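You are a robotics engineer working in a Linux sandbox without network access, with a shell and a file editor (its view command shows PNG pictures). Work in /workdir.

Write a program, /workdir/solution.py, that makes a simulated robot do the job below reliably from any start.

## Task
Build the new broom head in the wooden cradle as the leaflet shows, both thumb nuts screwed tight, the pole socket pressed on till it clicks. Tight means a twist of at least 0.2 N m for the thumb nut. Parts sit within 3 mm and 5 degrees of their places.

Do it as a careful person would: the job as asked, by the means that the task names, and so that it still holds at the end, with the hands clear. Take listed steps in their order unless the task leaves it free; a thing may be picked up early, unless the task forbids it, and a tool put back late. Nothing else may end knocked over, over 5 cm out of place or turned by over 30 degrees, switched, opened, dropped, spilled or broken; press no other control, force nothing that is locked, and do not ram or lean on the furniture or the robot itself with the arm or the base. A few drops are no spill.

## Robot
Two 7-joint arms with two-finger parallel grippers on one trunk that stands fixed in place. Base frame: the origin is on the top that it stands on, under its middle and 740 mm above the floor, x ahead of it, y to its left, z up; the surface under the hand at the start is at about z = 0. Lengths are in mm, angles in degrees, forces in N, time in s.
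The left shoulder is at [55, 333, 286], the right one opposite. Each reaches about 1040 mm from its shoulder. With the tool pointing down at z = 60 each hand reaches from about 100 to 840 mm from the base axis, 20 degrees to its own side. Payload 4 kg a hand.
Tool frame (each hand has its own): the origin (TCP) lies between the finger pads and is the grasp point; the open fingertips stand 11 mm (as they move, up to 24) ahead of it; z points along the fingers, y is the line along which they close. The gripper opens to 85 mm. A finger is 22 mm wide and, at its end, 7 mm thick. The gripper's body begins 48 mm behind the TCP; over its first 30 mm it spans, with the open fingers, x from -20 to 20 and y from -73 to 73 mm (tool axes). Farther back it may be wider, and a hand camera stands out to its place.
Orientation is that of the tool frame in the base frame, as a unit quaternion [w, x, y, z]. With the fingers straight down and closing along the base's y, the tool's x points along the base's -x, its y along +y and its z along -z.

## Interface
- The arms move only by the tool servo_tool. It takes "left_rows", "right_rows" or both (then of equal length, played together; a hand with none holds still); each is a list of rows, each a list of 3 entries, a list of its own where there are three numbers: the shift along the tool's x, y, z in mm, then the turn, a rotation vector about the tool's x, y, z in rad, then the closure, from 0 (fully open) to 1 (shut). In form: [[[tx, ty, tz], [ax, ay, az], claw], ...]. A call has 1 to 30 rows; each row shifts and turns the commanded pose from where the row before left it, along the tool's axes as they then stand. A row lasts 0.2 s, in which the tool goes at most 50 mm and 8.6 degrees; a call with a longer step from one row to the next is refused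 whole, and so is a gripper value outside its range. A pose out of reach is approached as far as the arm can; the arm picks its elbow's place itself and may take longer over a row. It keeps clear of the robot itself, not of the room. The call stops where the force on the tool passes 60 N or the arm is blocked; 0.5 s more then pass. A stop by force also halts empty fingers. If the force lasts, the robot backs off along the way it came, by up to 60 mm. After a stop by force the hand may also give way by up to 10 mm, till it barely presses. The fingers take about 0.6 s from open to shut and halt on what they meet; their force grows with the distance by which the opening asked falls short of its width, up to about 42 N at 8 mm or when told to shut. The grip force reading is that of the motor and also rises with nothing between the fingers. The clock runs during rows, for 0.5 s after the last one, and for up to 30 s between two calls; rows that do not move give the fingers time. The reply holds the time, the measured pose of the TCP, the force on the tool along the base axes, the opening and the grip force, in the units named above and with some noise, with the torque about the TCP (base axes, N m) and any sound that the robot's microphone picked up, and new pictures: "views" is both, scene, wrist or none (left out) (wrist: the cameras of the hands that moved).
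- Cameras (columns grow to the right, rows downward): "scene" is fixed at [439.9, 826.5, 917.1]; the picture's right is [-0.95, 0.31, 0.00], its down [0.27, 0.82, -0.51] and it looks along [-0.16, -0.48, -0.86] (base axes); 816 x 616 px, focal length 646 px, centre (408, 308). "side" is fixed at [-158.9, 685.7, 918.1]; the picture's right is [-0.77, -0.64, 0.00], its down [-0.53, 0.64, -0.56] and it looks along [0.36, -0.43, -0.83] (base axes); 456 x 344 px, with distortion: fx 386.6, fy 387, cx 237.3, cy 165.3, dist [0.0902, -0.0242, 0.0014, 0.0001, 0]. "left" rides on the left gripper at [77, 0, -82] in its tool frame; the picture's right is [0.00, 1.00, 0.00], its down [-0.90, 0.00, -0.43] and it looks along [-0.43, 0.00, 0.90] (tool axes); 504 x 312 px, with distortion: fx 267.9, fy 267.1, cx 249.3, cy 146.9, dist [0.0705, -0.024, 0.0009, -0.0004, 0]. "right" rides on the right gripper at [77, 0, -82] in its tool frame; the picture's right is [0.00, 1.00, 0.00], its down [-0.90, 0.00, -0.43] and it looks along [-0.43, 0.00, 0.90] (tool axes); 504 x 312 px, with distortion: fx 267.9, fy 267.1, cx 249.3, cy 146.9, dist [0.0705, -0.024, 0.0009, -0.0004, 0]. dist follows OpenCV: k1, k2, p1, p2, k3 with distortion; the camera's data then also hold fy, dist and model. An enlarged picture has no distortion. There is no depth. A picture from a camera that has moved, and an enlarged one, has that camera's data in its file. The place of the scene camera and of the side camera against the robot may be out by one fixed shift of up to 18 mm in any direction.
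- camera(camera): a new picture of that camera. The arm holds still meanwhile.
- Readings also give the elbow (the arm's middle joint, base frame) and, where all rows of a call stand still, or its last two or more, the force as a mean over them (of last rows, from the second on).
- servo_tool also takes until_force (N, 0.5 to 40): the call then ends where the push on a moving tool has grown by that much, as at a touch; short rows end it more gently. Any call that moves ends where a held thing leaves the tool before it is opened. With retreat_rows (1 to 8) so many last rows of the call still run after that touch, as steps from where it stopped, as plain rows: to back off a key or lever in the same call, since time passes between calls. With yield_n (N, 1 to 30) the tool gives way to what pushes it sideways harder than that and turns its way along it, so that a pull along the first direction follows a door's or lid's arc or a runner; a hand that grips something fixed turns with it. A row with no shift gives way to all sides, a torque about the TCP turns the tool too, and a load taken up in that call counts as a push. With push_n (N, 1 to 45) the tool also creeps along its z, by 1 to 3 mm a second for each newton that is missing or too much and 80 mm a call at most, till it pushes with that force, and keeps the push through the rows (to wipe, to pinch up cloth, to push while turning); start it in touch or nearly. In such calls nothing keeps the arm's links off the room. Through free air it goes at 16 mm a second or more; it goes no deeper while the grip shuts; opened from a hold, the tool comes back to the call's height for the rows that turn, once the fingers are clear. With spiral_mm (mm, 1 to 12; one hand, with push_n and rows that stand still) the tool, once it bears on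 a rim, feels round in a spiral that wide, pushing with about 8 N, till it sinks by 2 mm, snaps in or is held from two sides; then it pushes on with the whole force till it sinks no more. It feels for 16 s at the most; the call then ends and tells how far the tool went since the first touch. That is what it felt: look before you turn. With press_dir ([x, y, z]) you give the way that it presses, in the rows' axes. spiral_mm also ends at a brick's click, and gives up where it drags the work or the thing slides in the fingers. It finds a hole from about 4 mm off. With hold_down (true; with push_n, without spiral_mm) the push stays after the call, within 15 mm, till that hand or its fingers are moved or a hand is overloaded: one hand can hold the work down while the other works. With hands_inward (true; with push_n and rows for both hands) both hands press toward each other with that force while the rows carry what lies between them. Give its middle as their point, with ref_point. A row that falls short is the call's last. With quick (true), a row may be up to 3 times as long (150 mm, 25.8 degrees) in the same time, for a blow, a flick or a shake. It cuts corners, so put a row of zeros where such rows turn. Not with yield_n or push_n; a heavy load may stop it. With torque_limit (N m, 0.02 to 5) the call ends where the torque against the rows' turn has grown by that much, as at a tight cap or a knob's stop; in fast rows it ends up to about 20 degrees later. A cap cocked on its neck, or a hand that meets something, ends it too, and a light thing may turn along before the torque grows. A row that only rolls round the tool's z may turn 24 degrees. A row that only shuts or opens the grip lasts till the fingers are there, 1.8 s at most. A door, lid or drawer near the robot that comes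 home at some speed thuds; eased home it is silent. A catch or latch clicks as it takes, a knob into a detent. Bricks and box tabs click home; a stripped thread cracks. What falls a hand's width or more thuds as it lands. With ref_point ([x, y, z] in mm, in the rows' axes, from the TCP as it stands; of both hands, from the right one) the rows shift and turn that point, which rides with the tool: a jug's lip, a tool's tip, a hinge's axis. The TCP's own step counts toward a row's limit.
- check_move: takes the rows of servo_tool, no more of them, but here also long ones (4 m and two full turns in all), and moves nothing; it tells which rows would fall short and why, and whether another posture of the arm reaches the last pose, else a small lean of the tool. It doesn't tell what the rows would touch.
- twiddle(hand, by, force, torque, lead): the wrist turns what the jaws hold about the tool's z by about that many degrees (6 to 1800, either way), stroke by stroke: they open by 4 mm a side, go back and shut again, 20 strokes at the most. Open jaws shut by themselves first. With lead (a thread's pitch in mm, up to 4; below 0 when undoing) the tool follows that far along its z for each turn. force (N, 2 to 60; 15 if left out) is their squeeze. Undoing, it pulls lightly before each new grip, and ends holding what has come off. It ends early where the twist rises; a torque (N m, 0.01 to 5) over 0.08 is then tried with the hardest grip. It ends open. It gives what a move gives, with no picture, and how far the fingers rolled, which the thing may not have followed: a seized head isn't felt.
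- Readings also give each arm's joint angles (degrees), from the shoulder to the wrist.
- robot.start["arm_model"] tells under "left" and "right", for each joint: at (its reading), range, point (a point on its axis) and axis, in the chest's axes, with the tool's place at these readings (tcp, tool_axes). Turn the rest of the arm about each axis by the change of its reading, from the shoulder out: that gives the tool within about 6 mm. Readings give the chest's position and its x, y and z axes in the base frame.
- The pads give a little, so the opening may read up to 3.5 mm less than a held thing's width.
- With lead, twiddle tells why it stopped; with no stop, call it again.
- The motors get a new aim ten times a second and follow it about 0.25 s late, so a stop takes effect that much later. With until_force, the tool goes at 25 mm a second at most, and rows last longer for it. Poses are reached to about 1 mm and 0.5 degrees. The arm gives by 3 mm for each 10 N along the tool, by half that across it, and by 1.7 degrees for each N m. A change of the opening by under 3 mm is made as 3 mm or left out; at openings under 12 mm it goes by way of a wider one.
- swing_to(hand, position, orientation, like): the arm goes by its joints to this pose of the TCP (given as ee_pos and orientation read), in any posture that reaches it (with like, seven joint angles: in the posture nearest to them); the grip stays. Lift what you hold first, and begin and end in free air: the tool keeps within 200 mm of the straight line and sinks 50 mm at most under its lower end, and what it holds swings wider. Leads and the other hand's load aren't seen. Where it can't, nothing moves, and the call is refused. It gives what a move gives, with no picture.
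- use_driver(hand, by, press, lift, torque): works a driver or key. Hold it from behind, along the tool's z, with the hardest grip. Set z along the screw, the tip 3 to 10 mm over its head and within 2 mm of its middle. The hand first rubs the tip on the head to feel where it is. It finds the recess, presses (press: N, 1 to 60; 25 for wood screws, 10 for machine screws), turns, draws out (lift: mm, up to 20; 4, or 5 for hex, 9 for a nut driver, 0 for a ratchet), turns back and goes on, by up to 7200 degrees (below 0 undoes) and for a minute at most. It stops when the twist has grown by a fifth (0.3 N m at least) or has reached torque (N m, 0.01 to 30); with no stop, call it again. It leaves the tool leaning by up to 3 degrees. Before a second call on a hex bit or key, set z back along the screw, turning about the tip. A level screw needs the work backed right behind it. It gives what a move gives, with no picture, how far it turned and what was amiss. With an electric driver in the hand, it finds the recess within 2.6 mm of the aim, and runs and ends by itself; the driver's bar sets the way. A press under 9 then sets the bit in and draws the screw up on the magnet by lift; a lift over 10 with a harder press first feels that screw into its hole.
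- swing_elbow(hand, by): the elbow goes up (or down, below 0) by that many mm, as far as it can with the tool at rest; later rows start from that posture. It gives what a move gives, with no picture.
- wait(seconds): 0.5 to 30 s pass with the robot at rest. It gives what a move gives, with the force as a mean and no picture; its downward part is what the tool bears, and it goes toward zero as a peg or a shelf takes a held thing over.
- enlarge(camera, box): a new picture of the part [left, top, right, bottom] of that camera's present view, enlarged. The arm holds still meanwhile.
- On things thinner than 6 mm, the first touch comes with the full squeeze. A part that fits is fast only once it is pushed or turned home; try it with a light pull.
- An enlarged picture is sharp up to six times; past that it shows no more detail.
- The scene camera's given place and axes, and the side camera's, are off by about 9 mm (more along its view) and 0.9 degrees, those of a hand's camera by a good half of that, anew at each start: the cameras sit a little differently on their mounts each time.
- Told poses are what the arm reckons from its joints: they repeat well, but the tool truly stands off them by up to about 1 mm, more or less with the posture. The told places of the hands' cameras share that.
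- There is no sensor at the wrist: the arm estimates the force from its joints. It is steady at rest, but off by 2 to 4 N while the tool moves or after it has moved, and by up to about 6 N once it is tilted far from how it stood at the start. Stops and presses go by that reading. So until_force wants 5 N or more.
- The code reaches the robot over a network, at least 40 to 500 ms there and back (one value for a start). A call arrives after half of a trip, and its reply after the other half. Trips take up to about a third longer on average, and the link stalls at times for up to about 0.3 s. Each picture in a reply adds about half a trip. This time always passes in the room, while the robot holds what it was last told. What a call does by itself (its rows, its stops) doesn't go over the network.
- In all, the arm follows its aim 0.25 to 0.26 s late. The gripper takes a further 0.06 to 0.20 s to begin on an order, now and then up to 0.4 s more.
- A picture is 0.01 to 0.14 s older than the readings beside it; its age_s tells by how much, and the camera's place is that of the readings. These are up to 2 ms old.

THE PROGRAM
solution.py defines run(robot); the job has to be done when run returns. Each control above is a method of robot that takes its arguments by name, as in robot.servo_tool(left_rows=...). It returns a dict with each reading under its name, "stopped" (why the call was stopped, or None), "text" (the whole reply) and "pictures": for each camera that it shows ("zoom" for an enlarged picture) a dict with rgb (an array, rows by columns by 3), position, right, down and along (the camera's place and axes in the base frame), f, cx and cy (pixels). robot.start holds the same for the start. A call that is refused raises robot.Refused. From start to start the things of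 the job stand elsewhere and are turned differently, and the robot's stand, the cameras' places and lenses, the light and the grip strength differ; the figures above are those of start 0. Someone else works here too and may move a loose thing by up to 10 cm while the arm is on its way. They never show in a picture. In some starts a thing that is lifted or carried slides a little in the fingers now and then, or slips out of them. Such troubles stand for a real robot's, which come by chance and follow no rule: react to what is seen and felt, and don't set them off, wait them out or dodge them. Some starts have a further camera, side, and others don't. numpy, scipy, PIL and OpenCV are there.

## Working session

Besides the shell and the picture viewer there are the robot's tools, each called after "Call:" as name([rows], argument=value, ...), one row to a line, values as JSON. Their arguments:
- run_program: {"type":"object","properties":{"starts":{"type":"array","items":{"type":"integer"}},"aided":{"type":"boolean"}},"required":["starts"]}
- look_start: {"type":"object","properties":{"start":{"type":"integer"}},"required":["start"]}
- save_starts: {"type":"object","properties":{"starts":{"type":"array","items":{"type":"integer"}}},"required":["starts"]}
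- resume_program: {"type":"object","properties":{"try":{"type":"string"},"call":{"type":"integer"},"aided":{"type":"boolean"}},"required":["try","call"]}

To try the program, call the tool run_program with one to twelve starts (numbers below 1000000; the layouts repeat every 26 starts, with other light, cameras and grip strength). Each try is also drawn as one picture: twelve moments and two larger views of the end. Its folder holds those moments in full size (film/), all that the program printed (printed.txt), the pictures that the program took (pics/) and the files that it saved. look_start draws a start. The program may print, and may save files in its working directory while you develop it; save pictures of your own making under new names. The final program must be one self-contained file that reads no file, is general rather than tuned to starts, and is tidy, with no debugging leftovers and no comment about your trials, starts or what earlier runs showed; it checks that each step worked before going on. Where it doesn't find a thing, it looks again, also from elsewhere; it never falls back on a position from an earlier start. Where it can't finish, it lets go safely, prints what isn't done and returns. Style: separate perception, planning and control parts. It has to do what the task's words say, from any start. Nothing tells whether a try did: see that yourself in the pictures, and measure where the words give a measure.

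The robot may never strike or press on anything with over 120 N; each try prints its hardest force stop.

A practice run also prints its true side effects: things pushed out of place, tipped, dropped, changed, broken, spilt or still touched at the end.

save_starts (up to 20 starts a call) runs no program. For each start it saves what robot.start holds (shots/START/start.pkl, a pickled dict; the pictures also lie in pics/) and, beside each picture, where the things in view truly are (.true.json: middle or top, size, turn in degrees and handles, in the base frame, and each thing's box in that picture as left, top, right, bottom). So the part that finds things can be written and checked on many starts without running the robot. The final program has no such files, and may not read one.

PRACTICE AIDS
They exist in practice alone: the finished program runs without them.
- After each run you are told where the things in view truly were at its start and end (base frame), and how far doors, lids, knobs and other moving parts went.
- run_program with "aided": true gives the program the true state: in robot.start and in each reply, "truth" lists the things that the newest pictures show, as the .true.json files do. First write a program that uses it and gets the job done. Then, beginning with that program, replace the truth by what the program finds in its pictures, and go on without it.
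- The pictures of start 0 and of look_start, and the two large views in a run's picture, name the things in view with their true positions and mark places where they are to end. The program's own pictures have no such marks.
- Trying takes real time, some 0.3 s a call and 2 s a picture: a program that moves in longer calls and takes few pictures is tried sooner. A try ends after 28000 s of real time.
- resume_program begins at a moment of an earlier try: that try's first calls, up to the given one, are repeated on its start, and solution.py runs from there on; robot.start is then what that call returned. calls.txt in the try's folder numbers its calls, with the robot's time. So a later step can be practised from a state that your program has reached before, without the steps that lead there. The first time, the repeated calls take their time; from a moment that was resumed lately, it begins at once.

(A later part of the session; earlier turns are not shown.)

```bash
cd /workdir; ls; ls work src; wc -l src/*; cat work/exp0.py; cat work/build.sh
```

```text
pics
runs
shots
solution.py
src
start0
work
src:
00_geometry.py
10_parts.py
20_perception.py
25_fallen.py
30_planning.py
35_grasps.py
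40_control.py
50_scout.py
60_job.py

work:
a.py
a.txt
all0.png
all1.png
b.py
b.txt
build.sh
c.py
dev.py
df2.py
df3.py
dimfit.py
ev.py
ex_base.py
exp0.py
exp1.py
exp_close.py
exp_survey.py
fit1.pkl
fit2.pkl
fp.py
hooks.py
ih.py
jumps.py
lay.png
lay.py
leaf.png
lib.py
lw.py
m.png
m1.png
m2.png
mont.py
ms.py
nn.py
pv.py
src_v1
src_v2
st.py
sub.py
t1.py
tf.py
ti.py
ts.py
u.py
   197 src/00_geometry.py
   177 src/10_parts.py
   371 src/20_perception.py
   171 src/25_fallen.py
   253 src/30_planning.py
   335 src/35_grasps.py
   175 src/40_control.py
   211 src/50_scout.py
   406 src/60_job.py
  2296 total
SKIP_NUTS = 1
MAX_TROUBLES = 12
DROP = dict(frame=[(0.4, 30)], strip=[0.5], block=[0.25, None, 0.75], cover=[(0.4, 35)], nut=[0.5, (0.4, 20)], socket=[0.5])
#!/bin/bash
# build.sh [exp file] : dev build ; build.sh final : clean build
cd /workdir
if [ "$1" = final ]; then cat src/*.py > solution.py; else cat src/*.py $1 > solution.py; sed '/#HOOKS/r work/hooks.py' work/dev.py >> solution.py; fi
cat src/*.py > work/lib.py
python3 -c "import ast;ast.parse(open('solution.py').read())"
```

```bash
cd /workdir; cat src/40_control*
```

```text
# ======================================================================================
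# Control
# ======================================================================================

def closure_for(width):
    return float(np.clip(1 - width / 85, 0, 1))


class Arm:
    """Moves one arm and keeps track of its commanded pose."""

    def __init__(self, robot, readings, hand):
        self.robot, self.readings, self.hand = robot, readings, hand
        self.aim = self.measured
        self.closure = 0.0
        self.held_width = None

    @property
    def measured(self):
        rotation = Rotation.from_quat(np.roll(self.readings[self.hand + "_orientation"], -1))
        return pose_of(rotation.as_matrix(), self.readings[self.hand + "_ee_pos"])

    @property
    def joints(self):
        return np.array(self.readings[self.hand + "_joint angles"])

    @property
    def width(self):
        return self.readings[self.hand + "_gripper_width"]

    def _call(self, control, **arguments):
        before = self.measured
        try:
            reply = getattr(self.robot, control)(**arguments)
        except self.robot.Refused as refusal:
            raise NoWay(f"the {self.hand} arm refused a move: {refusal}") from refusal
        self.readings.update(reply)
        if reply["stopped"]:
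            self.aim = self.measured
        if self.held_width and (self.width < self.held_width - 4 or "left the tool" in (reply["stopped"] or "")):
            self.aim, self.held_width = self.measured, None
            raise Dropped((before + self.aim)[:3, 3] / 2)
        return reply

    def swing(self, pose, joints):
        quaternion = np.roll(Rotation.from_matrix(pose[:3, :3]).as_quat(), 1)
        reply = self._call("swing_to", hand=self.hand, position=pose[:3, 3].tolist(),
                           orientation=quaternion.tolist(), like=joints.tolist())
        if not reply["stopped"]:
            self.aim = pose
        return reply

    def move(self, pose, speed=100.0, rest=0, **options):
        """Goes straight to a pose, at a speed in mm/s."""
        distance, angle = difference(self.aim, pose)
        count = int(max(1, np.ceil(distance / (speed * 0.2)), np.ceil(angle / 6)))
        step = step_of(inverse(self.aim) @ pose) / count
        spin = Rotation.from_rotvec(step[3:])
        rows = [[(spin ** -i).apply(step[:3]).tolist(), step[3:].tolist(), self.closure] for i in range(count)]
        rows += [[[0, 0, 0], [0, 0, 0], self.closure]] * rest
        for first in range(0, len(rows), 30):
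            reply = self._call("servo_tool", **{self.hand + "_rows": rows[first:first + 30]}, **options)
            if reply["stopped"]:
                return reply
        self.aim = self.measured if "push_n" in options else pose
        return reply

    def home_in(self, pose, **options):
        """Goes to a pose from where the tool is measured to be, which takes out the drift of earlier moves."""
        self.aim = self.measured
        return self.move(pose, **options)

    def touch_down(self, pose):
        """Goes down till it touches, a little past the pose at most, and returns its height over the pose."""
        far = self.measured[2, 3] - pose[2, 3] > 20
        if not (far and self.home_in(raised(pose, 16), speed=20, until_force=6)["stopped"]):
            self.home_in(raised(pose, -9), speed=10, until_force=6)
        return self.measured[2, 3] - pose[2, 3]

    def feel_round(self):
        """Presses down and goes round in a spiral till the held part sinks in."""
        self.move(self.aim, rest=2, push_n=10, spiral_mm=3.5, press_dir=(-self.aim[2, :3]).tolist())

    def grip(self, width):
        self.held_width = None
        if self.closure != closure_for(width):
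            self.closure = closure_for(width)
            self.move(self.aim)

    def release(self, back=LOOK_BACK):
        """Opens the fingers and backs off along them."""
        self.grip(opening_for(self.width))
        self.move(self.aim @ shift(z=-35), speed=60)
        self.closure = 0.0
        self.move(self.aim @ shift(z=35 - back))

    def screw(self, degrees, torque, lead):
        reply = self._call("twiddle", hand=self.hand, by=degrees, force=20, torque=torque, lead=lead)
        self.aim, self.closure = self.measured, closure_for(self.width)
        return reply

    def picture(self, box=None):
        if box is None:
            return self.robot.camera(camera=self.hand)["pictures"][self.hand]
        return self.robot.enlarge(camera=self.hand, box=box)["pictures"]["zoom"]


class Rig:
    """Both arms, moved along planned ways."""

    def __init__(self, robot, world):
        self.robot = robot
        readings = dict(robot.start)
        self.arms = {hand: Arm(robot, readings, hand) for hand in HANDS}
        self.planner = Planner(robot.start, world)
        self.loads = {hand: np.zeros((0, 4)) for hand in HANDS}

    def balls(self, hand):
        return np.r_[hand_balls(self.arms[hand].width), self.loads[hand]]

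    def surroundings(self, hand, without=()):
        other = self.arms[other_hand(hand)]
        return self.planner.surroundings(hand, without, other.joints, other.width)

    def _follow(self, hand, pose, joints):
        """Swings to a goal, planning anew where the arm takes another posture; False where there is no way."""
        arm, chain = self.arms[hand], self.planner.chains[hand]
        for _ in range(6):
            way = self.planner.way(hand, arm.joints, joints, self.balls(hand), self.surroundings(hand))
            for waypoint in way or ():
                last = waypoint is way[-1]
                try:
                    reply = arm.swing(pose if last else chain.place(waypoint)[0][0], waypoint)
                except NoWay:
                    return False
                if reply["stopped"]:
                    raise Trouble(f"the {hand} arm was stopped on its way")
                if last:
                    return True
                if np.abs(arm.joints - waypoint).max() > 12:
                    break
            if way is None:
                break
        return False

    def travel(self, hand, goals):
        """Swings to the first goal (tool pose, joint angles) that there is a way to, and returns its index."""
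        for index in itertools.islice(itertools.cycle(range(min(len(goals), 6))), 12):
            if self._follow(hand, *goals[index]):
                return index
        raise NoWay(f"no way was found for the {hand} arm")

    def ranked(self, hand, poses, least_gap):
        """The best posture for each of the poses that can be reached, the easiest first."""
        balls, surroundings, goals = self.balls(hand), self.surroundings(hand), []
        for pose in poses:
            cost, joints = self.planner.postures(hand, [pose], balls, surroundings, least_gap)
            if len(cost):
                cost = cost + np.abs(joints - self.arms[hand].joints).max(1) / 90
                goals.append((cost.min(), pose, joints[cost.argmin()]))
        return [goal[1:] for goal in sorted(goals, key=lambda goal: goal[0])]

    def park(self, hand):
        """Takes an empty hand up and out of the way."""
        if not self.arms[hand].held_width and np.abs(self.arms[hand].joints - PARKED)[:6].max() > 25:
            self.travel(hand, [(self.planner.chains[hand].place(PARKED)[0][0], PARKED)])


def camera_pose(eye, target, heading):
    """The tool pose that looks from eye at target, with the top of the picture toward a heading."""
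    along = unit(np.subtract(target, eye))
    right = unit(np.cross(along, turn("z", heading)[:3, 0]))
    return pose_of(np.c_[right, np.cross(along, right), along], eye) @ inverse(CAMERA_MOUNT)
```

```bash
cd /workdir; cat src/00*; cat src/10*
```

```text
"""Builds the broom head in its cradle.

Lengths are in mm and angles in degrees; poses are 4 x 4 matrices in the base frame.
The file runs from geometry and part models over perception, planning and control to the job.
"""
import functools
import itertools
from typing import NamedTuple

import cv2
import numpy as np
from scipy.ndimage import distance_transform_edt, gaussian_filter
from scipy.sparse.csgraph import dijkstra
from scipy.spatial.transform import Rotation

HANDS = ("left", "right")


class Trouble(Exception):
    """A step did not work out."""


class Dropped(Trouble):
    """A part has left the fingers near a point."""

    def __init__(self, point):
        super().__init__("the part slipped out of the fingers")
        self.point = point


class NoWay(Trouble):
    """An arm cannot get where it is wanted."""


# ======================================================================================
# Geometry
# ======================================================================================

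def pose_of(rotation, position):
    pose = np.eye(4)
    pose[:3, :3] = rotation
    pose[:3, 3] = position
    return pose


def shift(x=0.0, y=0.0, z=0.0):
    return pose_of(np.eye(3), (x, y, z))


def turn(axis, degrees):
    return pose_of(Rotation.from_euler(axis, degrees, degrees=True).as_matrix(), (0, 0, 0))


def motion(step):
    """The pose change for three shifts and a rotation vector in rad."""
    return pose_of(Rotation.from_rotvec(step[3:]).as_matrix(), step[:3])


def step_of(pose):
    return np.r_[pose[:3, 3], Rotation.from_matrix(pose[:3, :3]).as_rotvec()]


def inverse(pose):
    return pose_of(pose[:3, :3].T, -pose[:3, :3].T @ pose[:3, 3])


def carry(pose, points):
    return np.asarray(points, float) @ pose[:3, :3].T + pose[:3, 3]


def unit(vectors):
    vectors = np.asarray(vectors, float)
    return vectors / np.maximum(np.linalg.norm(vectors, axis=-1, keepdims=True), 1e-9)


def difference(first, second):
    """Distance and angle between two poses."""
    step = step_of(inverse(first) @ second)
    return np.linalg.norm(step[:3]), np.degrees(np.linalg.norm(step[3:]))


def raised(pose, height):
    return shift(z=height) @ pose


class Solid:
    """A convex body between a lower and an upper polygon."""

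    def __init__(self, lower, upper, bottom, top, smooth=False):
        count = len(lower)
        low, high = np.c_[lower, np.full(count, bottom)], np.c_[upper, np.full(count, top)]
        next_low, next_high = np.roll(low, -1, 0), np.roll(high, -1, 0)
        sides = unit(np.cross(next_low - low, high - low))
        up = np.array([0.0, 0.0, 1.0])
        self.corners = np.r_[low, high]
        self.planes = np.r_[np.c_[sides, (sides * low).sum(1)], [[0, 0, -1, -bottom], [0, 0, 1, top]]]
        self.edges = []
        for i in range(count):
            self.edges += [(low[i], next_low[i], sides[i], -up, False),
                           (high[i], next_high[i], sides[i], up, False),
                           (low[i], high[i], sides[i], sides[i - 1], smooth)]


def rectangle(x0, x1, y0, y1):
    (x0, x1), (y0, y1) = sorted((x0, x1)), sorted((y0, y1))
    return np.array([[x0, y0], [x1, y0], [x1, y1], [x0, y1]], float)


def circle(radius, x=0.0, count=20):
    angles = 2 * np.pi * np.arange(count) / count
    return np.c_[x + radius * np.cos(angles), radius * np.sin(angles)]


def box(x0, x1, y0, y1, bottom, top):
    return Solid(rectangle(x0, x1, y0, y1), rectangle(x0, x1, y0, y1), bottom, top)


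def slab(half_length, half_width, bottom, top):
    return box(-half_length, half_length, -half_width, half_width, bottom, top)


def cone(low_radius, high_radius, bottom, top, x=0.0):
    return Solid(circle(low_radius, x), circle(high_radius, x), bottom, top, smooth=True)


def hole(radius, z, facing, x=0.0):
    """The rim of a round hole in a face that looks up (1) or down (-1)."""
    rim = np.c_[circle(radius, x, 12), np.full(12, z)]
    normal = np.array([0.0, 0.0, facing])
    return [(a, b, normal, normal, False) for a, b in zip(rim, np.roll(rim, -1, 0))]


class Shape:
    """A union of solids, with points along the edges that a camera can see."""

    def __init__(self, solids, rims=(), spacing=3.0):
        most = max(len(solid.planes) for solid in solids)
        self.planes = np.array([np.resize(solid.planes, (most, 4)) for solid in solids])
        self.corners = np.concatenate([solid.corners for solid in solids])
        self.low, self.high = self.corners.min(0), self.corners.max(0)
        self.middle = (self.low + self.high) / 2
        edges = self._sample([edge for solid in solids for edge in solid.edges], spacing)
        point, _, first, second, smooth = edges
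        filled = sum(self.distance(point + 0.1 * (a * first + b * second)) < 0
                     for a in (-1, 1) for b in (-1, 1))
        real = np.where(smooth, self.distance(point) > -0.05, filled % 2 == 1)
        edges = [column[real] for column in edges]
        if rims:
            edges = [np.concatenate(pair) for pair in zip(edges, self._sample(rims, spacing))]
        self.points, self.tangents, self.first_normals, self.second_normals, self.smooth = edges

    @staticmethod
    def _sample(edges, spacing):
        rows = []
        for start, end, first, second, smooth in edges:
            count = max(1, round(np.linalg.norm(end - start) / spacing))
            rows += [(start + (end - start) * (i + 0.5) / count, unit(end - start), first, second, smooth)
                     for i in range(count)]
        return [np.array(column) for column in zip(*rows)]

    def _heights(self, points):
        return np.tensordot(points, self.planes[..., :3], (-1, -1)) - self.planes[..., 3]

    def distance(self, points):
        """A lower bound of the distance from the shape, negative inside it."""
        return self._heights(points).max(-1).min(-1)

    def hides(self, points, eye):
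        """Which of the points lie behind the shape, seen from the eye."""
        length = np.linalg.norm(eye - points, axis=1)[:, None]
        off_line = np.linalg.norm(np.cross(self.middle - points, eye - points), axis=1) / length[:, 0]
        if not (off_line < np.linalg.norm(self.high - self.middle)).any():
            return np.zeros(len(points), bool)
        start = self._heights(points) + 0.05
        rate = (self._heights(eye) + 0.05 - start) / length[..., None]
        crossing = -start / np.where(np.abs(rate) < 1e-9, 1e-9, rate)
        enters = np.where(rate <= -1e-9, crossing, 0.3).max(-1)
        leaves = np.where(rate > -1e-9, crossing, np.inf).min(-1)
        return (np.maximum(enters, 0.3) < np.minimum(leaves, length)).any(1)

    def facing(self, eye):
        """Which edge points are on a side turned to the eye, and which on an outline."""
        first = ((eye - self.points) * self.first_normals).sum(1) > 0
        second = ((eye - self.points) * self.second_normals).sum(1) > 0
        return np.where(self.smooth, first != second, first | second), first != second

    def balls(self, spacing=14.0):
        """Balls (x, y, z, radius) that about fill the shape."""
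        size = self.high - self.low
        radius = min(size.min() / 2, spacing * 0.6)
        axes = [np.linspace(low + radius, high - radius, int(np.ceil((high - low - 2 * radius) / spacing)) + 1)
                for low, high in zip(self.low, self.high)]
        grid = np.array(list(itertools.product(*axes)))
        grid = grid[self.distance(grid) < radius * 0.7]
        return np.c_[grid, np.full(len(grid), radius)]


# ======================================================================================
# The parts and the hand. Each part has its origin under its middle and x along its length.
# ======================================================================================

STUD_X = 102.0
SIDES = (-1, 1)


def frame_shape():
    solids = [cone(2.9, 2.9, 11, 49, x=side * STUD_X) for side in SIDES]
    for side in SIDES:
        solids += [box(-114, 114, side * 22.7, side * 28, 0, 11.8), box(-114, 114, side * 2.5, side * 10.4, 0, 11.8),
                   box(side * 86.5, side * 114, -28, 28, 0, 11.8), box(-11.6, 11.6, side * 2.5, side * 28, 0, 11.8)]
        solids += [box(end * 80.6, end * 114, side * 2.5, side * 28, 0, 11.8) for end in SIDES]
    return Shape(solids)


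def cradle_shape():
    solids = [slab(151, 45.5, 0, 8)]
    for end in SIDES:
        solids += [box(end * 98.7, end * 128.3, -37.9, 37.9, 1, 73.5), box(end * 115.8, end * 128.3, -37.9, 37.9, 1, 81.7)]
        solids += [box(end * 98.7, end * 128.3, side * 29.5, side * 37.9, 1, 81.7) for side in SIDES]
    return Shape(solids)


SHAPES = {
    "cradle": cradle_shape(),
    "frame": frame_shape(),
    "strip": Shape([slab(85.4, 1.75, 0, 68), slab(88, 4.4, 67, 70), slab(15.7, 4.3, 69, 87.7)]),
    "block": Shape([slab(32.2, 4.4, 0, 55), slab(33.7, 5.55, 54.3, 68), slab(36.9, 7.4, 67, 70),
                    slab(17.7, 4.75, 69, 87.6)], spacing=2),
    "cover": Shape([slab(114.2, 28, 0, 25.9), cone(15, 15, 25, 28.8), cone(5.4, 5.4, 28, 45.4)],
                   hole(3.7, 25.9, 1, -STUD_X) + hole(3.7, 25.9, 1, STUD_X)),
    "nut": Shape([cone(13.3, 13.3, 1.2, 15.8), cone(8, 8, 0, 2)], hole(3.3, 15.8, 1) + hole(3.3, 0, -1), spacing=2),
    "socket": Shape([cone(15, 15, 0, 26), cone(15, 13.2, 26, 60)], hole(7.4, 0, -1) + hole(9.1, 60, 1)),
    "strip holder": Shape([slab(100, 25, 0, 30)]),
    "block holder": Shape([slab(100, 50, 0, 36)]),
    "leaflet": Shape([Solid(rectangle(-210, 210, -96.5, 96.5), rectangle(-210, 210, -1, 1), 0, 265)], spacing=8),
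    "carton": Shape([slab(125, 35, 0, 120)], spacing=6),
}

# Where each kind of part is set down: the part that carries it, and its places on that part.
SEATS = {"frame": ("cradle", [(0, 0, 74)]),
         "strip": ("frame", [(0, 0, -54.5)]),
         "block": ("frame", [(46.1 * end, 16.5 * side, -54.5) for end in SIDES for side in SIDES]),
         "cover": ("frame", [(0, 0, 12)]),
         "nut": ("frame", [(STUD_X * end, 0, 43.5) for end in SIDES]),
         "socket": ("cover", [(0, 0, 39)])}
# How much farther down a part goes when it is screwed or pressed home.
HOME_TRAVEL = {"nut": 5.5, "socket": 10.0}
SEATED = 3.0  # a part this near the level of its seat is in it
ROUND = ("nut", "socket")

# The ways a thing can rest on the table, as rolls about its length; it starts in the first.
ROLLS = {"frame": (0, 90, 127), "cover": (0, 90, 139), "strip": (0, 87.7), "block": (0, 87.4),
         "nut": (0, 90, 180), "socket": (92.5, 0, 180)}
IN_HOLDER = {"strip": 6.0, "block": 6.0}
ALONG, ACROSS, UPWARD = np.eye(3)


def rest_pose(kind, x, y, heading, roll=None):
    """How a thing of this kind rests with its middle over a point, on the table or upright in its holder."""
    roll = ROLLS.get(kind, [0])[0] if roll is None else roll
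    pose = turn("z", heading) @ turn("x", roll) @ shift(*-SHAPES[kind].middle)
    height = IN_HOLDER.get(kind, 0.0) if roll == 0 else 0.0
    return shift(x, y, height - carry(pose, SHAPES[kind].corners)[:, 2].min()) @ pose


class Grip(NamedTuple):
    """A place on a part for the pads."""
    point: tuple
    width: float
    floor: float = -np.inf  # a grip that can seat the part keeps the fingertips above this height on it
    cost: float = 0.0
    closing: np.ndarray = ACROSS
    offsets: tuple = (0,)  # how far to the side of the point the middle of the pads may lie


GRIPS = {"frame": [Grip((x, 0, 6), 56, 2.5, abs(x) / 20) for x in (0, -35, 35, -62, 62)],
         "strip": [Grip((0, 0, 80), 8.8, 72.5)],
         "block": [Grip((0, 0, 80), 9.9, 72.5)],
         "cover": [Grip((x, 0, 14), 56, 4, abs(x) / 20) for x in (0, -35, 35, -62, 62)],
         "nut": [Grip((0, 0, 9), 26.8, 2.5)],
         "socket": [Grip((0, 0, 24), 30, 4)]}
ASIDE = (-3, 3, -6, 6)
# Further grips, for a part that has fallen.
RESCUE_GRIPS = {
    "frame": [Grip((x, y, 5.9), 11.8, cost=2, closing=UPWARD) for x in (-60, 60) for y in (-24, 24)],
    "cover": [Grip((x, y, 13), 25.9, cost=2, closing=UPWARD) for x in (-60, 60) for y in (-24, 24)],
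    "strip": [Grip((0, 0, 83), 31.4, cost=2, closing=ALONG)]
             + [Grip((x, 0, z), 3.5, cost=3) for x, z in ((-72, 45), (72, 45), (0, 12))]
             + [Grip((x, 0, 68), 8.8, cost=5) for x in (-70, -45, 45, 70)],
    "block": [Grip((0, 0, 55), 67.4, cost=1, closing=ALONG), Grip((0, 0, 28), 64.4, cost=3, closing=ALONG),
              Grip((0, 0, 83), 35.4, cost=4, closing=ALONG), Grip((0, 0, 20), 8.8, cost=3)],
    "nut": [Grip((0, 0, 9), 26.8, 2.5, 1, offsets=ASIDE), Grip((0, 0, 8), 26.8, cost=2, offsets=(0, *ASIDE))],
    "socket": [Grip((0, 0, 24), 30, cost=2), Grip((0, 0, 45), 28.4, 4, 2)]}

CAMERA_MOUNT = pose_of(np.array([[0, -0.9026, -0.4305], [1, 0, 0], [0, -0.4305, 0.9026]]), (77, 0, -82))


def fingertip(width):
    """How far the fingertips stand ahead of the TCP."""
    return np.interp(width, [0, 30, 56, 72, 85], [24, 23.5, 20, 16, 11])


def finger_solids(width):
    """The fingers as far as the hand camera sees them, in the tool frame."""
    half, tip = width / 2, fingertip(width)
    solids = []
    for side in SIDES:
        solids += [box(-11.5, 11.5, side * (half - 0.5), side * (half + 8), tip - 40, tip + 0.5),
                   box(-9, 9, side * half, side * (half + 14), tip - 45, tip - 12),
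                   box(-19, 19, side * (half + 1), side * (half + 40), tip - 62, tip - 40)]
    return solids


class Thing:
    def __init__(self, kind, pose):
        self.kind = kind
        self.shape = SHAPES[kind]
        self.pose = pose
        self.score = 0.0
        self.seated = False
        self.examined = False
        self.fallen = False
        self.origins = []  # the poses from which it has been picked up

    @property
    def middle(self):
        return carry(self.pose, self.shape.middle)

    @property
    def corners(self):
        return carry(self.pose, self.shape.corners)

    def level(self, height):
        """Stands the thing upright at a height, where it is."""
        heading = np.degrees(np.arctan2(self.pose[1, 0], self.pose[0, 0]))
        self.pose = shift(*self.middle[:2], height) @ turn("z", heading)

    def off_level(self, seat, travel=0.0):
        """How far the thing, at its worst end, is over a seat or under its travel; infinite where it is beside it."""
        local = inverse(seat) @ self.pose
        if np.hypot(*local[:2, 3]) > 7 or local[2, 2] < 0.9:
            return np.inf
        return max(local[2, 3], -travel - local[2, 3], 0) + np.abs(local[2, :2]) @ self.shape.high[:2]

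    def sits_in(self, seat):
        return self.off_level(seat, HOME_TRAVEL.get(self.kind, 0.0)) < SEATED


class World:
    """What is known of the table: the things on it, and how far it is free of walls."""

    def __init__(self, start):
        self.things = []
        self.left = max(415.0, start["left_ee_pos"][1] + 100)
        self.right = min(-415.0, start["right_ee_pos"][1] - 100)
        self.back = 630.0
        self.floor = 285.0

    def all(self, kind):
        return [thing for thing in self.things if thing.kind == kind]

    def loose(self, kind):
        return [thing for thing in self.all(kind) if not thing.seated]

    def besides(self, *excluded):
        return [thing for thing in self.things if thing not in excluded]

    def bounds(self, point=(0, 0), reach=np.inf):
        """The part of the table (x0, x1, y0, y1) within reach of a point."""
        x, y = point[:2]
        return (max(30, x - reach), min(self.back + 25, x + reach),
                max(self.right - 60, y - reach), min(self.left + 60, y + reach))
```

```bash
cd /workdir; cat src/30*
```

```text
# ======================================================================================
# Planning
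# ======================================================================================

WRIST_BALLS = np.array([(0, 0, -65, 23), (0, 25, -70, 24), (0, -25, -70, 24), (0, 0, -112, 41),
                        (0, 0, -155, 43), (0, 0, -200, 43), (0, 0, -250, 45), (0, 0, -305, 52),
                        (48, 0, -108, 20), (73, 0, -100, 23), (92, 0, -100, 23), (-40, 0, -103, 22),
                        (60, 24, -162, 31), (60, -24, -162, 31)], float)
MAST_BALLS = np.r_[[(0, 0, 25, 52), (45, 0, 100, 38), (-200, 0, 860, 80)],
                   np.linspace((-10, 0, 90, 42), (-200, 0, 820, 36), 18)]
JOINT_MARGINS = np.array([6, 6, 6, 2.5, 10, 5, 22])
PARKED = np.array([0, -25, 0, 75, 0, 60, 0], float)


def hand_balls(width):
    """Balls (x, y, z, radius) round a hand with this opening, in the tool frame."""
    half, tip = width / 2, fingertip(width)
    balls = [(x, side * (half + 4), tip - back, radius)
             for x in (-6.5, 6.5) for side in SIDES for back, radius in ((4.5, 4.5), (14, 6))]
    for side in SIDES:
        balls += [(0, side * (half + 5), tip - 25, 11), (0, side * (half + 9), tip - 38, 14),
                  (0, side * (half + 14), tip - 54, 17), (0, side * (49 + width * 0.07), -70, 19)]
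    return np.r_[balls, WRIST_BALLS]


def carry_balls(poses, balls):
    """The balls as they lie for each of the poses."""
    centres = np.einsum("nij,kj->nki", poses[:, :3, :3], balls[:, :3]) + poses[:, None, :3, 3]
    return np.concatenate([centres, np.broadcast_to(balls[:, 3:], centres.shape[:2] + (1,))], -1)


def gap_between(balls, others):
    apart = np.linalg.norm(balls[..., :, None, :3] - others[..., None, :, :3], axis=-1)
    return (apart - balls[..., :, None, 3] - others[..., None, :, 3]).min(-1)


def angle_about(axis, start, end):
    start, end = (v - (v @ axis)[..., None] * axis for v in (start, end))
    return np.arctan2(np.cross(start, end) @ axis, (start * end).sum(-1))


class Chain:
    """The kinematics of one arm."""

    def __init__(self, start, hand):
        model = start["arm_model"][hand]
        chest = pose_of(np.array(start["chest axes"]).T, start["chest position"])
        self.home = np.array(model["at"])
        self.limits = np.array(model["range"])
        self.points = carry(chest, model["point"])
        self.axes = unit(np.array(model["axis"]) @ chest[:3, :3].T)
        self.tool = chest @ pose_of(Rotation.from_matrix(np.array(model["tool_axes"]).T).as_matrix(), model["tcp"])
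        self.shoulder = np.r_[self.points[0, :2], self.points[1, 2]]
        self.column = np.array([(*self.shoulder[:2], z, 48) for z in (25, 70, 115, 160, 205, 245)]
                               + [(*self.points[1], 56)])
        self.upper = np.c_[np.linspace(self.points[1], self.points[3], 9)[1:], [50] * 7 + [57]]
        self.lower = np.c_[np.linspace(self.points[3], self.points[5], 7)[1:-1], [50, 48, 46, 44, 44]]

    def _spin(self, joint, angles):
        return Rotation.from_rotvec(angles[:, None] * self.axes[joint]).as_matrix()

    def _links(self, joints):
        angles = np.radians(np.atleast_2d(joints) - self.home)
        links = [np.tile(np.eye(4), (len(angles), 1, 1))]
        for joint, point in enumerate(self.points):
            step = links[0].copy()
            step[:, :3, :3] = self._spin(joint, angles[:, joint])
            step[:, :3, 3] = point - step[:, :3, :3] @ point
            links.append(links[-1] @ step)
        return links[1:]

    def place(self, joints):
        """Tool poses, upper arm balls and forearm balls for rows of joint angles."""
        links = self._links(joints)
        return links[6] @ self.tool, carry_balls(links[2], self.upper), carry_balls(links[3], self.lower)

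    def _two_turns(self, joint, start, end, sign):
        """The turns of a joint and the next one that take one vector to the other."""
        outer, inner = self.axes[joint], self.axes[joint + 1]
        along_outer, along_inner = end @ outer, start @ inner
        across = sign * np.sqrt((start * start).sum(-1) - along_outer ** 2 - along_inner ** 2)
        between = (along_outer[:, None] * outer + along_inner[:, None] * inner
                   + across[:, None] * np.cross(outer, inner))
        return angle_about(outer, between, end), angle_about(inner, start, between)

    def solve(self, pose):
        """Joint angles for a tool pose, one row for each posture; NaN where a posture cannot reach it."""
        third, bend, lean, flip = np.array(list(itertools.product(range(-120, 121, 10), *[(-1, 1)] * 3))).T
        whole = pose @ inverse(self.tool)
        elbow, hinge = self.points[3], self.axes[3]
        reach = np.tile(carry(whole, self.points[5]) - self.shoulder, (len(third), 1))
        angles = np.zeros((len(third), 7))
        angles[:, 2] = np.radians(third - self.home[2])
        twist = self._spin(2, angles[:, 2])
        forearm = self.points[5] - elbow
        back = (self.shoulder - self.points[2]) @ twist + self.points[2] - elbow
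        along = forearm @ hinge, back @ hinge
        radii = np.sqrt(forearm @ forearm - along[0] ** 2), np.sqrt((back * back).sum(1) - along[1] ** 2)
        span = (reach * reach).sum(1) - (along[0] - along[1]) ** 2
        with np.errstate(invalid="ignore"):
            opening = np.arccos((radii[0] ** 2 + radii[1] ** 2 - span) / (2 * radii[0] * radii[1]))
            angles[:, 3] = angle_about(hinge, forearm, back) + bend * opening
            wrist = self._spin(3, np.nan_to_num(angles[:, 3])) @ forearm + elbow - self.points[2]
            wrist = np.einsum("nij,nj->ni", twist, wrist) + self.points[2] - self.shoulder
            angles[:, 0], angles[:, 1] = self._two_turns(0, wrist, reach, lean)
            rest = whole[:3, :3]
            for joint in range(4):
                rest = self._spin(joint, -np.nan_to_num(angles[:, joint])) @ rest
            roll = np.tile(self.axes[6], (len(third), 1))
            angles[:, 4], angles[:, 5] = self._two_turns(4, roll, rest @ self.axes[6], flip)
            for joint in (4, 5):
                rest = self._spin(joint, -np.nan_to_num(angles[:, joint])) @ rest
            angles[:, 6] = angle_about(self.axes[6], self.axes[5], rest @ self.axes[5])
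            joints = (np.degrees(angles) + self.home + 180) % 360 - 180
            inside = (joints > self.limits[:, 0] + JOINT_MARGINS) & (joints < self.limits[:, 1] - JOINT_MARGINS)
        joints[~inside.all(1)] = np.nan
        return joints


class Planner:
    """Finds postures and ways that keep an arm and its load clear of the room and the robot."""

    WANTED_GAP = 25.0

    def __init__(self, start, world):
        self.world = world
        self.chains = {hand: Chain(start, hand) for hand in HANDS}
        self.random = np.random.default_rng(0)

    def body(self, hand, joints, width=85):
        """All the balls of an arm in one posture."""
        tool, upper, lower = self.chains[hand].place(joints)
        return np.r_[self.chains[hand].column, upper[0], lower[0], carry_balls(tool, hand_balls(width))[0]]

    def surroundings(self, hand, without=(), other_joints=PARKED, other_width=85):
        """What an arm has to keep clear of: balls of the robot, and things."""
        return np.r_[MAST_BALLS, self.body(other_hand(hand), other_joints, other_width)], self.world.besides(*without)

    def _room_gap(self, balls, surroundings):
        robot, things = surroundings
        centres, radii = balls[..., :3], balls[..., 3]
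        room = self.world
        gap = np.minimum.reduce([room.back - centres[..., 0], room.left - centres[..., 1],
                                 centres[..., 1] - room.right]) - radii
        gap = np.minimum(gap, gap_between(balls, robot) - 8)
        for thing in things:
            local = carry(inverse(thing.pose), centres)
            near = (np.maximum(thing.shape.low - local, local - thing.shape.high).max(-1) - radii
                    < 2 * self.WANTED_GAP)
            gap[near] = np.minimum(gap[near], thing.shape.distance(local[near]) - radii[near])
        return gap

    def _hand_gaps(self, hand, tools, balls, surroundings):
        """The gap round each ball of the hand, and its height over the table, for each tool pose."""
        placed = carry_balls(tools, balls)
        gaps = np.minimum(self._room_gap(placed, surroundings), gap_between(placed, self.chains[hand].column))
        return gaps, placed[..., 2] - placed[..., 3] - self.world.floor

    def _arm_gap(self, hand, joints, balls, surroundings):
        tools, upper, lower = self.chains[hand].place(joints)
        links = np.concatenate([upper[:, 1:], lower], 1)
        gap = np.minimum(self._room_gap(links, surroundings), links[..., 2] - links[..., 3] - self.world.floor)
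        return np.minimum(gap.min(1), gap_between(carry_balls(tools, balls), upper).min(1)), tools

    def gap(self, hand, joints, balls, surroundings):
        """The least gap round the arm for each row of joint angles."""
        gap, tools = self._arm_gap(hand, joints, balls, surroundings)
        return np.minimum(gap, np.minimum(*self._hand_gaps(hand, tools, balls, surroundings)).min(1))

    def hand_gap(self, hand, poses, balls, surroundings):
        """The least gap round the hand behind its fingers, over all the tool poses."""
        return np.minimum(*self._hand_gaps(hand, np.array(poses), balls[balls[:, 2] < -45], surroundings)).min()

    def postures(self, hand, poses, balls, surroundings, least_gap=2.0):
        """Costs and joint angles, at the first pose, of the postures that can go through all the poses."""
        nothing = np.zeros(0), np.zeros((0, 7))
        gaps, heights = self._hand_gaps(hand, np.array(poses), balls, surroundings)
        fingers = balls[:, 2] > -45
        hand_gap = np.minimum(gaps, heights)[:, ~fingers].min()
        if min(hand_gap, gaps[:, fingers].min() + 2) < least_gap:
            return nothing
        joints = np.array([self.chains[hand].solve(pose) for pose in poses])
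        joints = joints[:, np.isfinite(joints).all((0, 2))]
        joints = joints[:, np.ptp(joints, axis=0).max(1) < 60] if joints.size else joints
        if not joints.size:
            return nothing
        gap = self._arm_gap(hand, joints.reshape(-1, 7), balls, surroundings)[0].reshape(len(poses), -1).min(0)
        size = np.abs(joints).max(0)
        cost = (size[:, 2] / 60) ** 2 + (size[:, 4] / 100) ** 2 + (np.maximum(size[:, 6] - 110, 0) / 30) ** 2
        cost += (np.maximum(25 - np.abs(joints[..., 5]).min(0), 0) / 10) ** 2
        cost += (np.maximum(size[:, 3] - 136, 0) / 5) ** 2 + (np.maximum(35 - joints[..., 3].min(0), 0) / 15) ** 2
        cost += sum(6 * np.maximum(1 - each / self.WANTED_GAP, 0) ** 2 for each in (gap, hand_gap))
        return cost[gap > least_gap], joints[0, gap > least_gap]

    def way(self, hand, start, goal, balls, surroundings):
        """Joint waypoints from start to goal whose straight joint paths are free, or None."""
        def gaps(joints):
            return self.gap(hand, joints, balls, surroundings)

        end_gaps = gaps(np.array([start, goal]))

        def free(first, last):
            joints = np.linspace(first, last, int(np.abs(last - first).max() / 2.5) + 2)
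            needed = np.full(len(joints), self.WANTED_GAP * 0.8)
            for end, end_gap in zip((start, goal), end_gaps):
                needed = np.minimum(needed, end_gap - 1.5 + 0.3 * np.abs(joints - end).max(1))
            return (gaps(joints) >= needed).all()

        nodes = np.array([start, goal]) if free(start, goal) else None
        if nodes is not None:
            return self._split(hand, start, goal)
        limits = self.chains[hand].limits
        spread = self.random.uniform(5, 45, (600, 1)) * self.random.normal(size=(600, 7))
        blend = np.clip(self.random.uniform(-0.3, 1.3, (600, 1)), 0, 1)
        nodes = np.clip(start + (goal - start) * blend + spread, limits[:, 0] + 8, limits[:, 1] - 8)
        nodes = np.r_[[start, goal], nodes[gaps(nodes) > self.WANTED_GAP][:150]]
        length = np.linalg.norm((nodes[:, None] - nodes) * [1, 1.3, 1, 1, 0.6, 0.6, 0.4], axis=-1) + 25
        length[0, 1] = length[1, 0] = 0
        checked = set()
        for _ in range(300):
            before = dijkstra(length, indices=0, return_predecessors=True)[1]
            if before[1] < 0:
                break
            route = [1]
            while route[0] != 0:
                route.insert(0, before[route[0]])
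            for a, b in zip(route, route[1:]):
                if (a, b) not in checked and not free(nodes[a], nodes[b]):
                    length[a, b] = length[b, a] = 0
                    break
                checked.add((a, b))
            else:
                return [joints for a, b in zip(route, route[1:]) for joints in self._split(hand, nodes[a], nodes[b])]
        return None

    def _split(self, hand, first, last):
        """Halves a joint path until the tool keeps near the straight line in each piece, as a swing demands."""
        path = self.chains[hand].place(np.linspace(first, last, 11))[0][:, :3, 3]
        bulge = np.linalg.norm(path - np.linspace(path[0], path[-1], 11), axis=1).max()
        if bulge < 130 and path[:, 2].min() > min(path[0, 2], path[-1, 2]) - 30:
            return [last]
        middle = (first + last) / 2
        return self._split(hand, first, middle) + self._split(hand, middle, last)


def nearest_hand(thing):
    return HANDS[int(thing.middle[1] < 0)]


def other_hand(hand):
    return HANDS[1 - HANDS.index(hand)]
```

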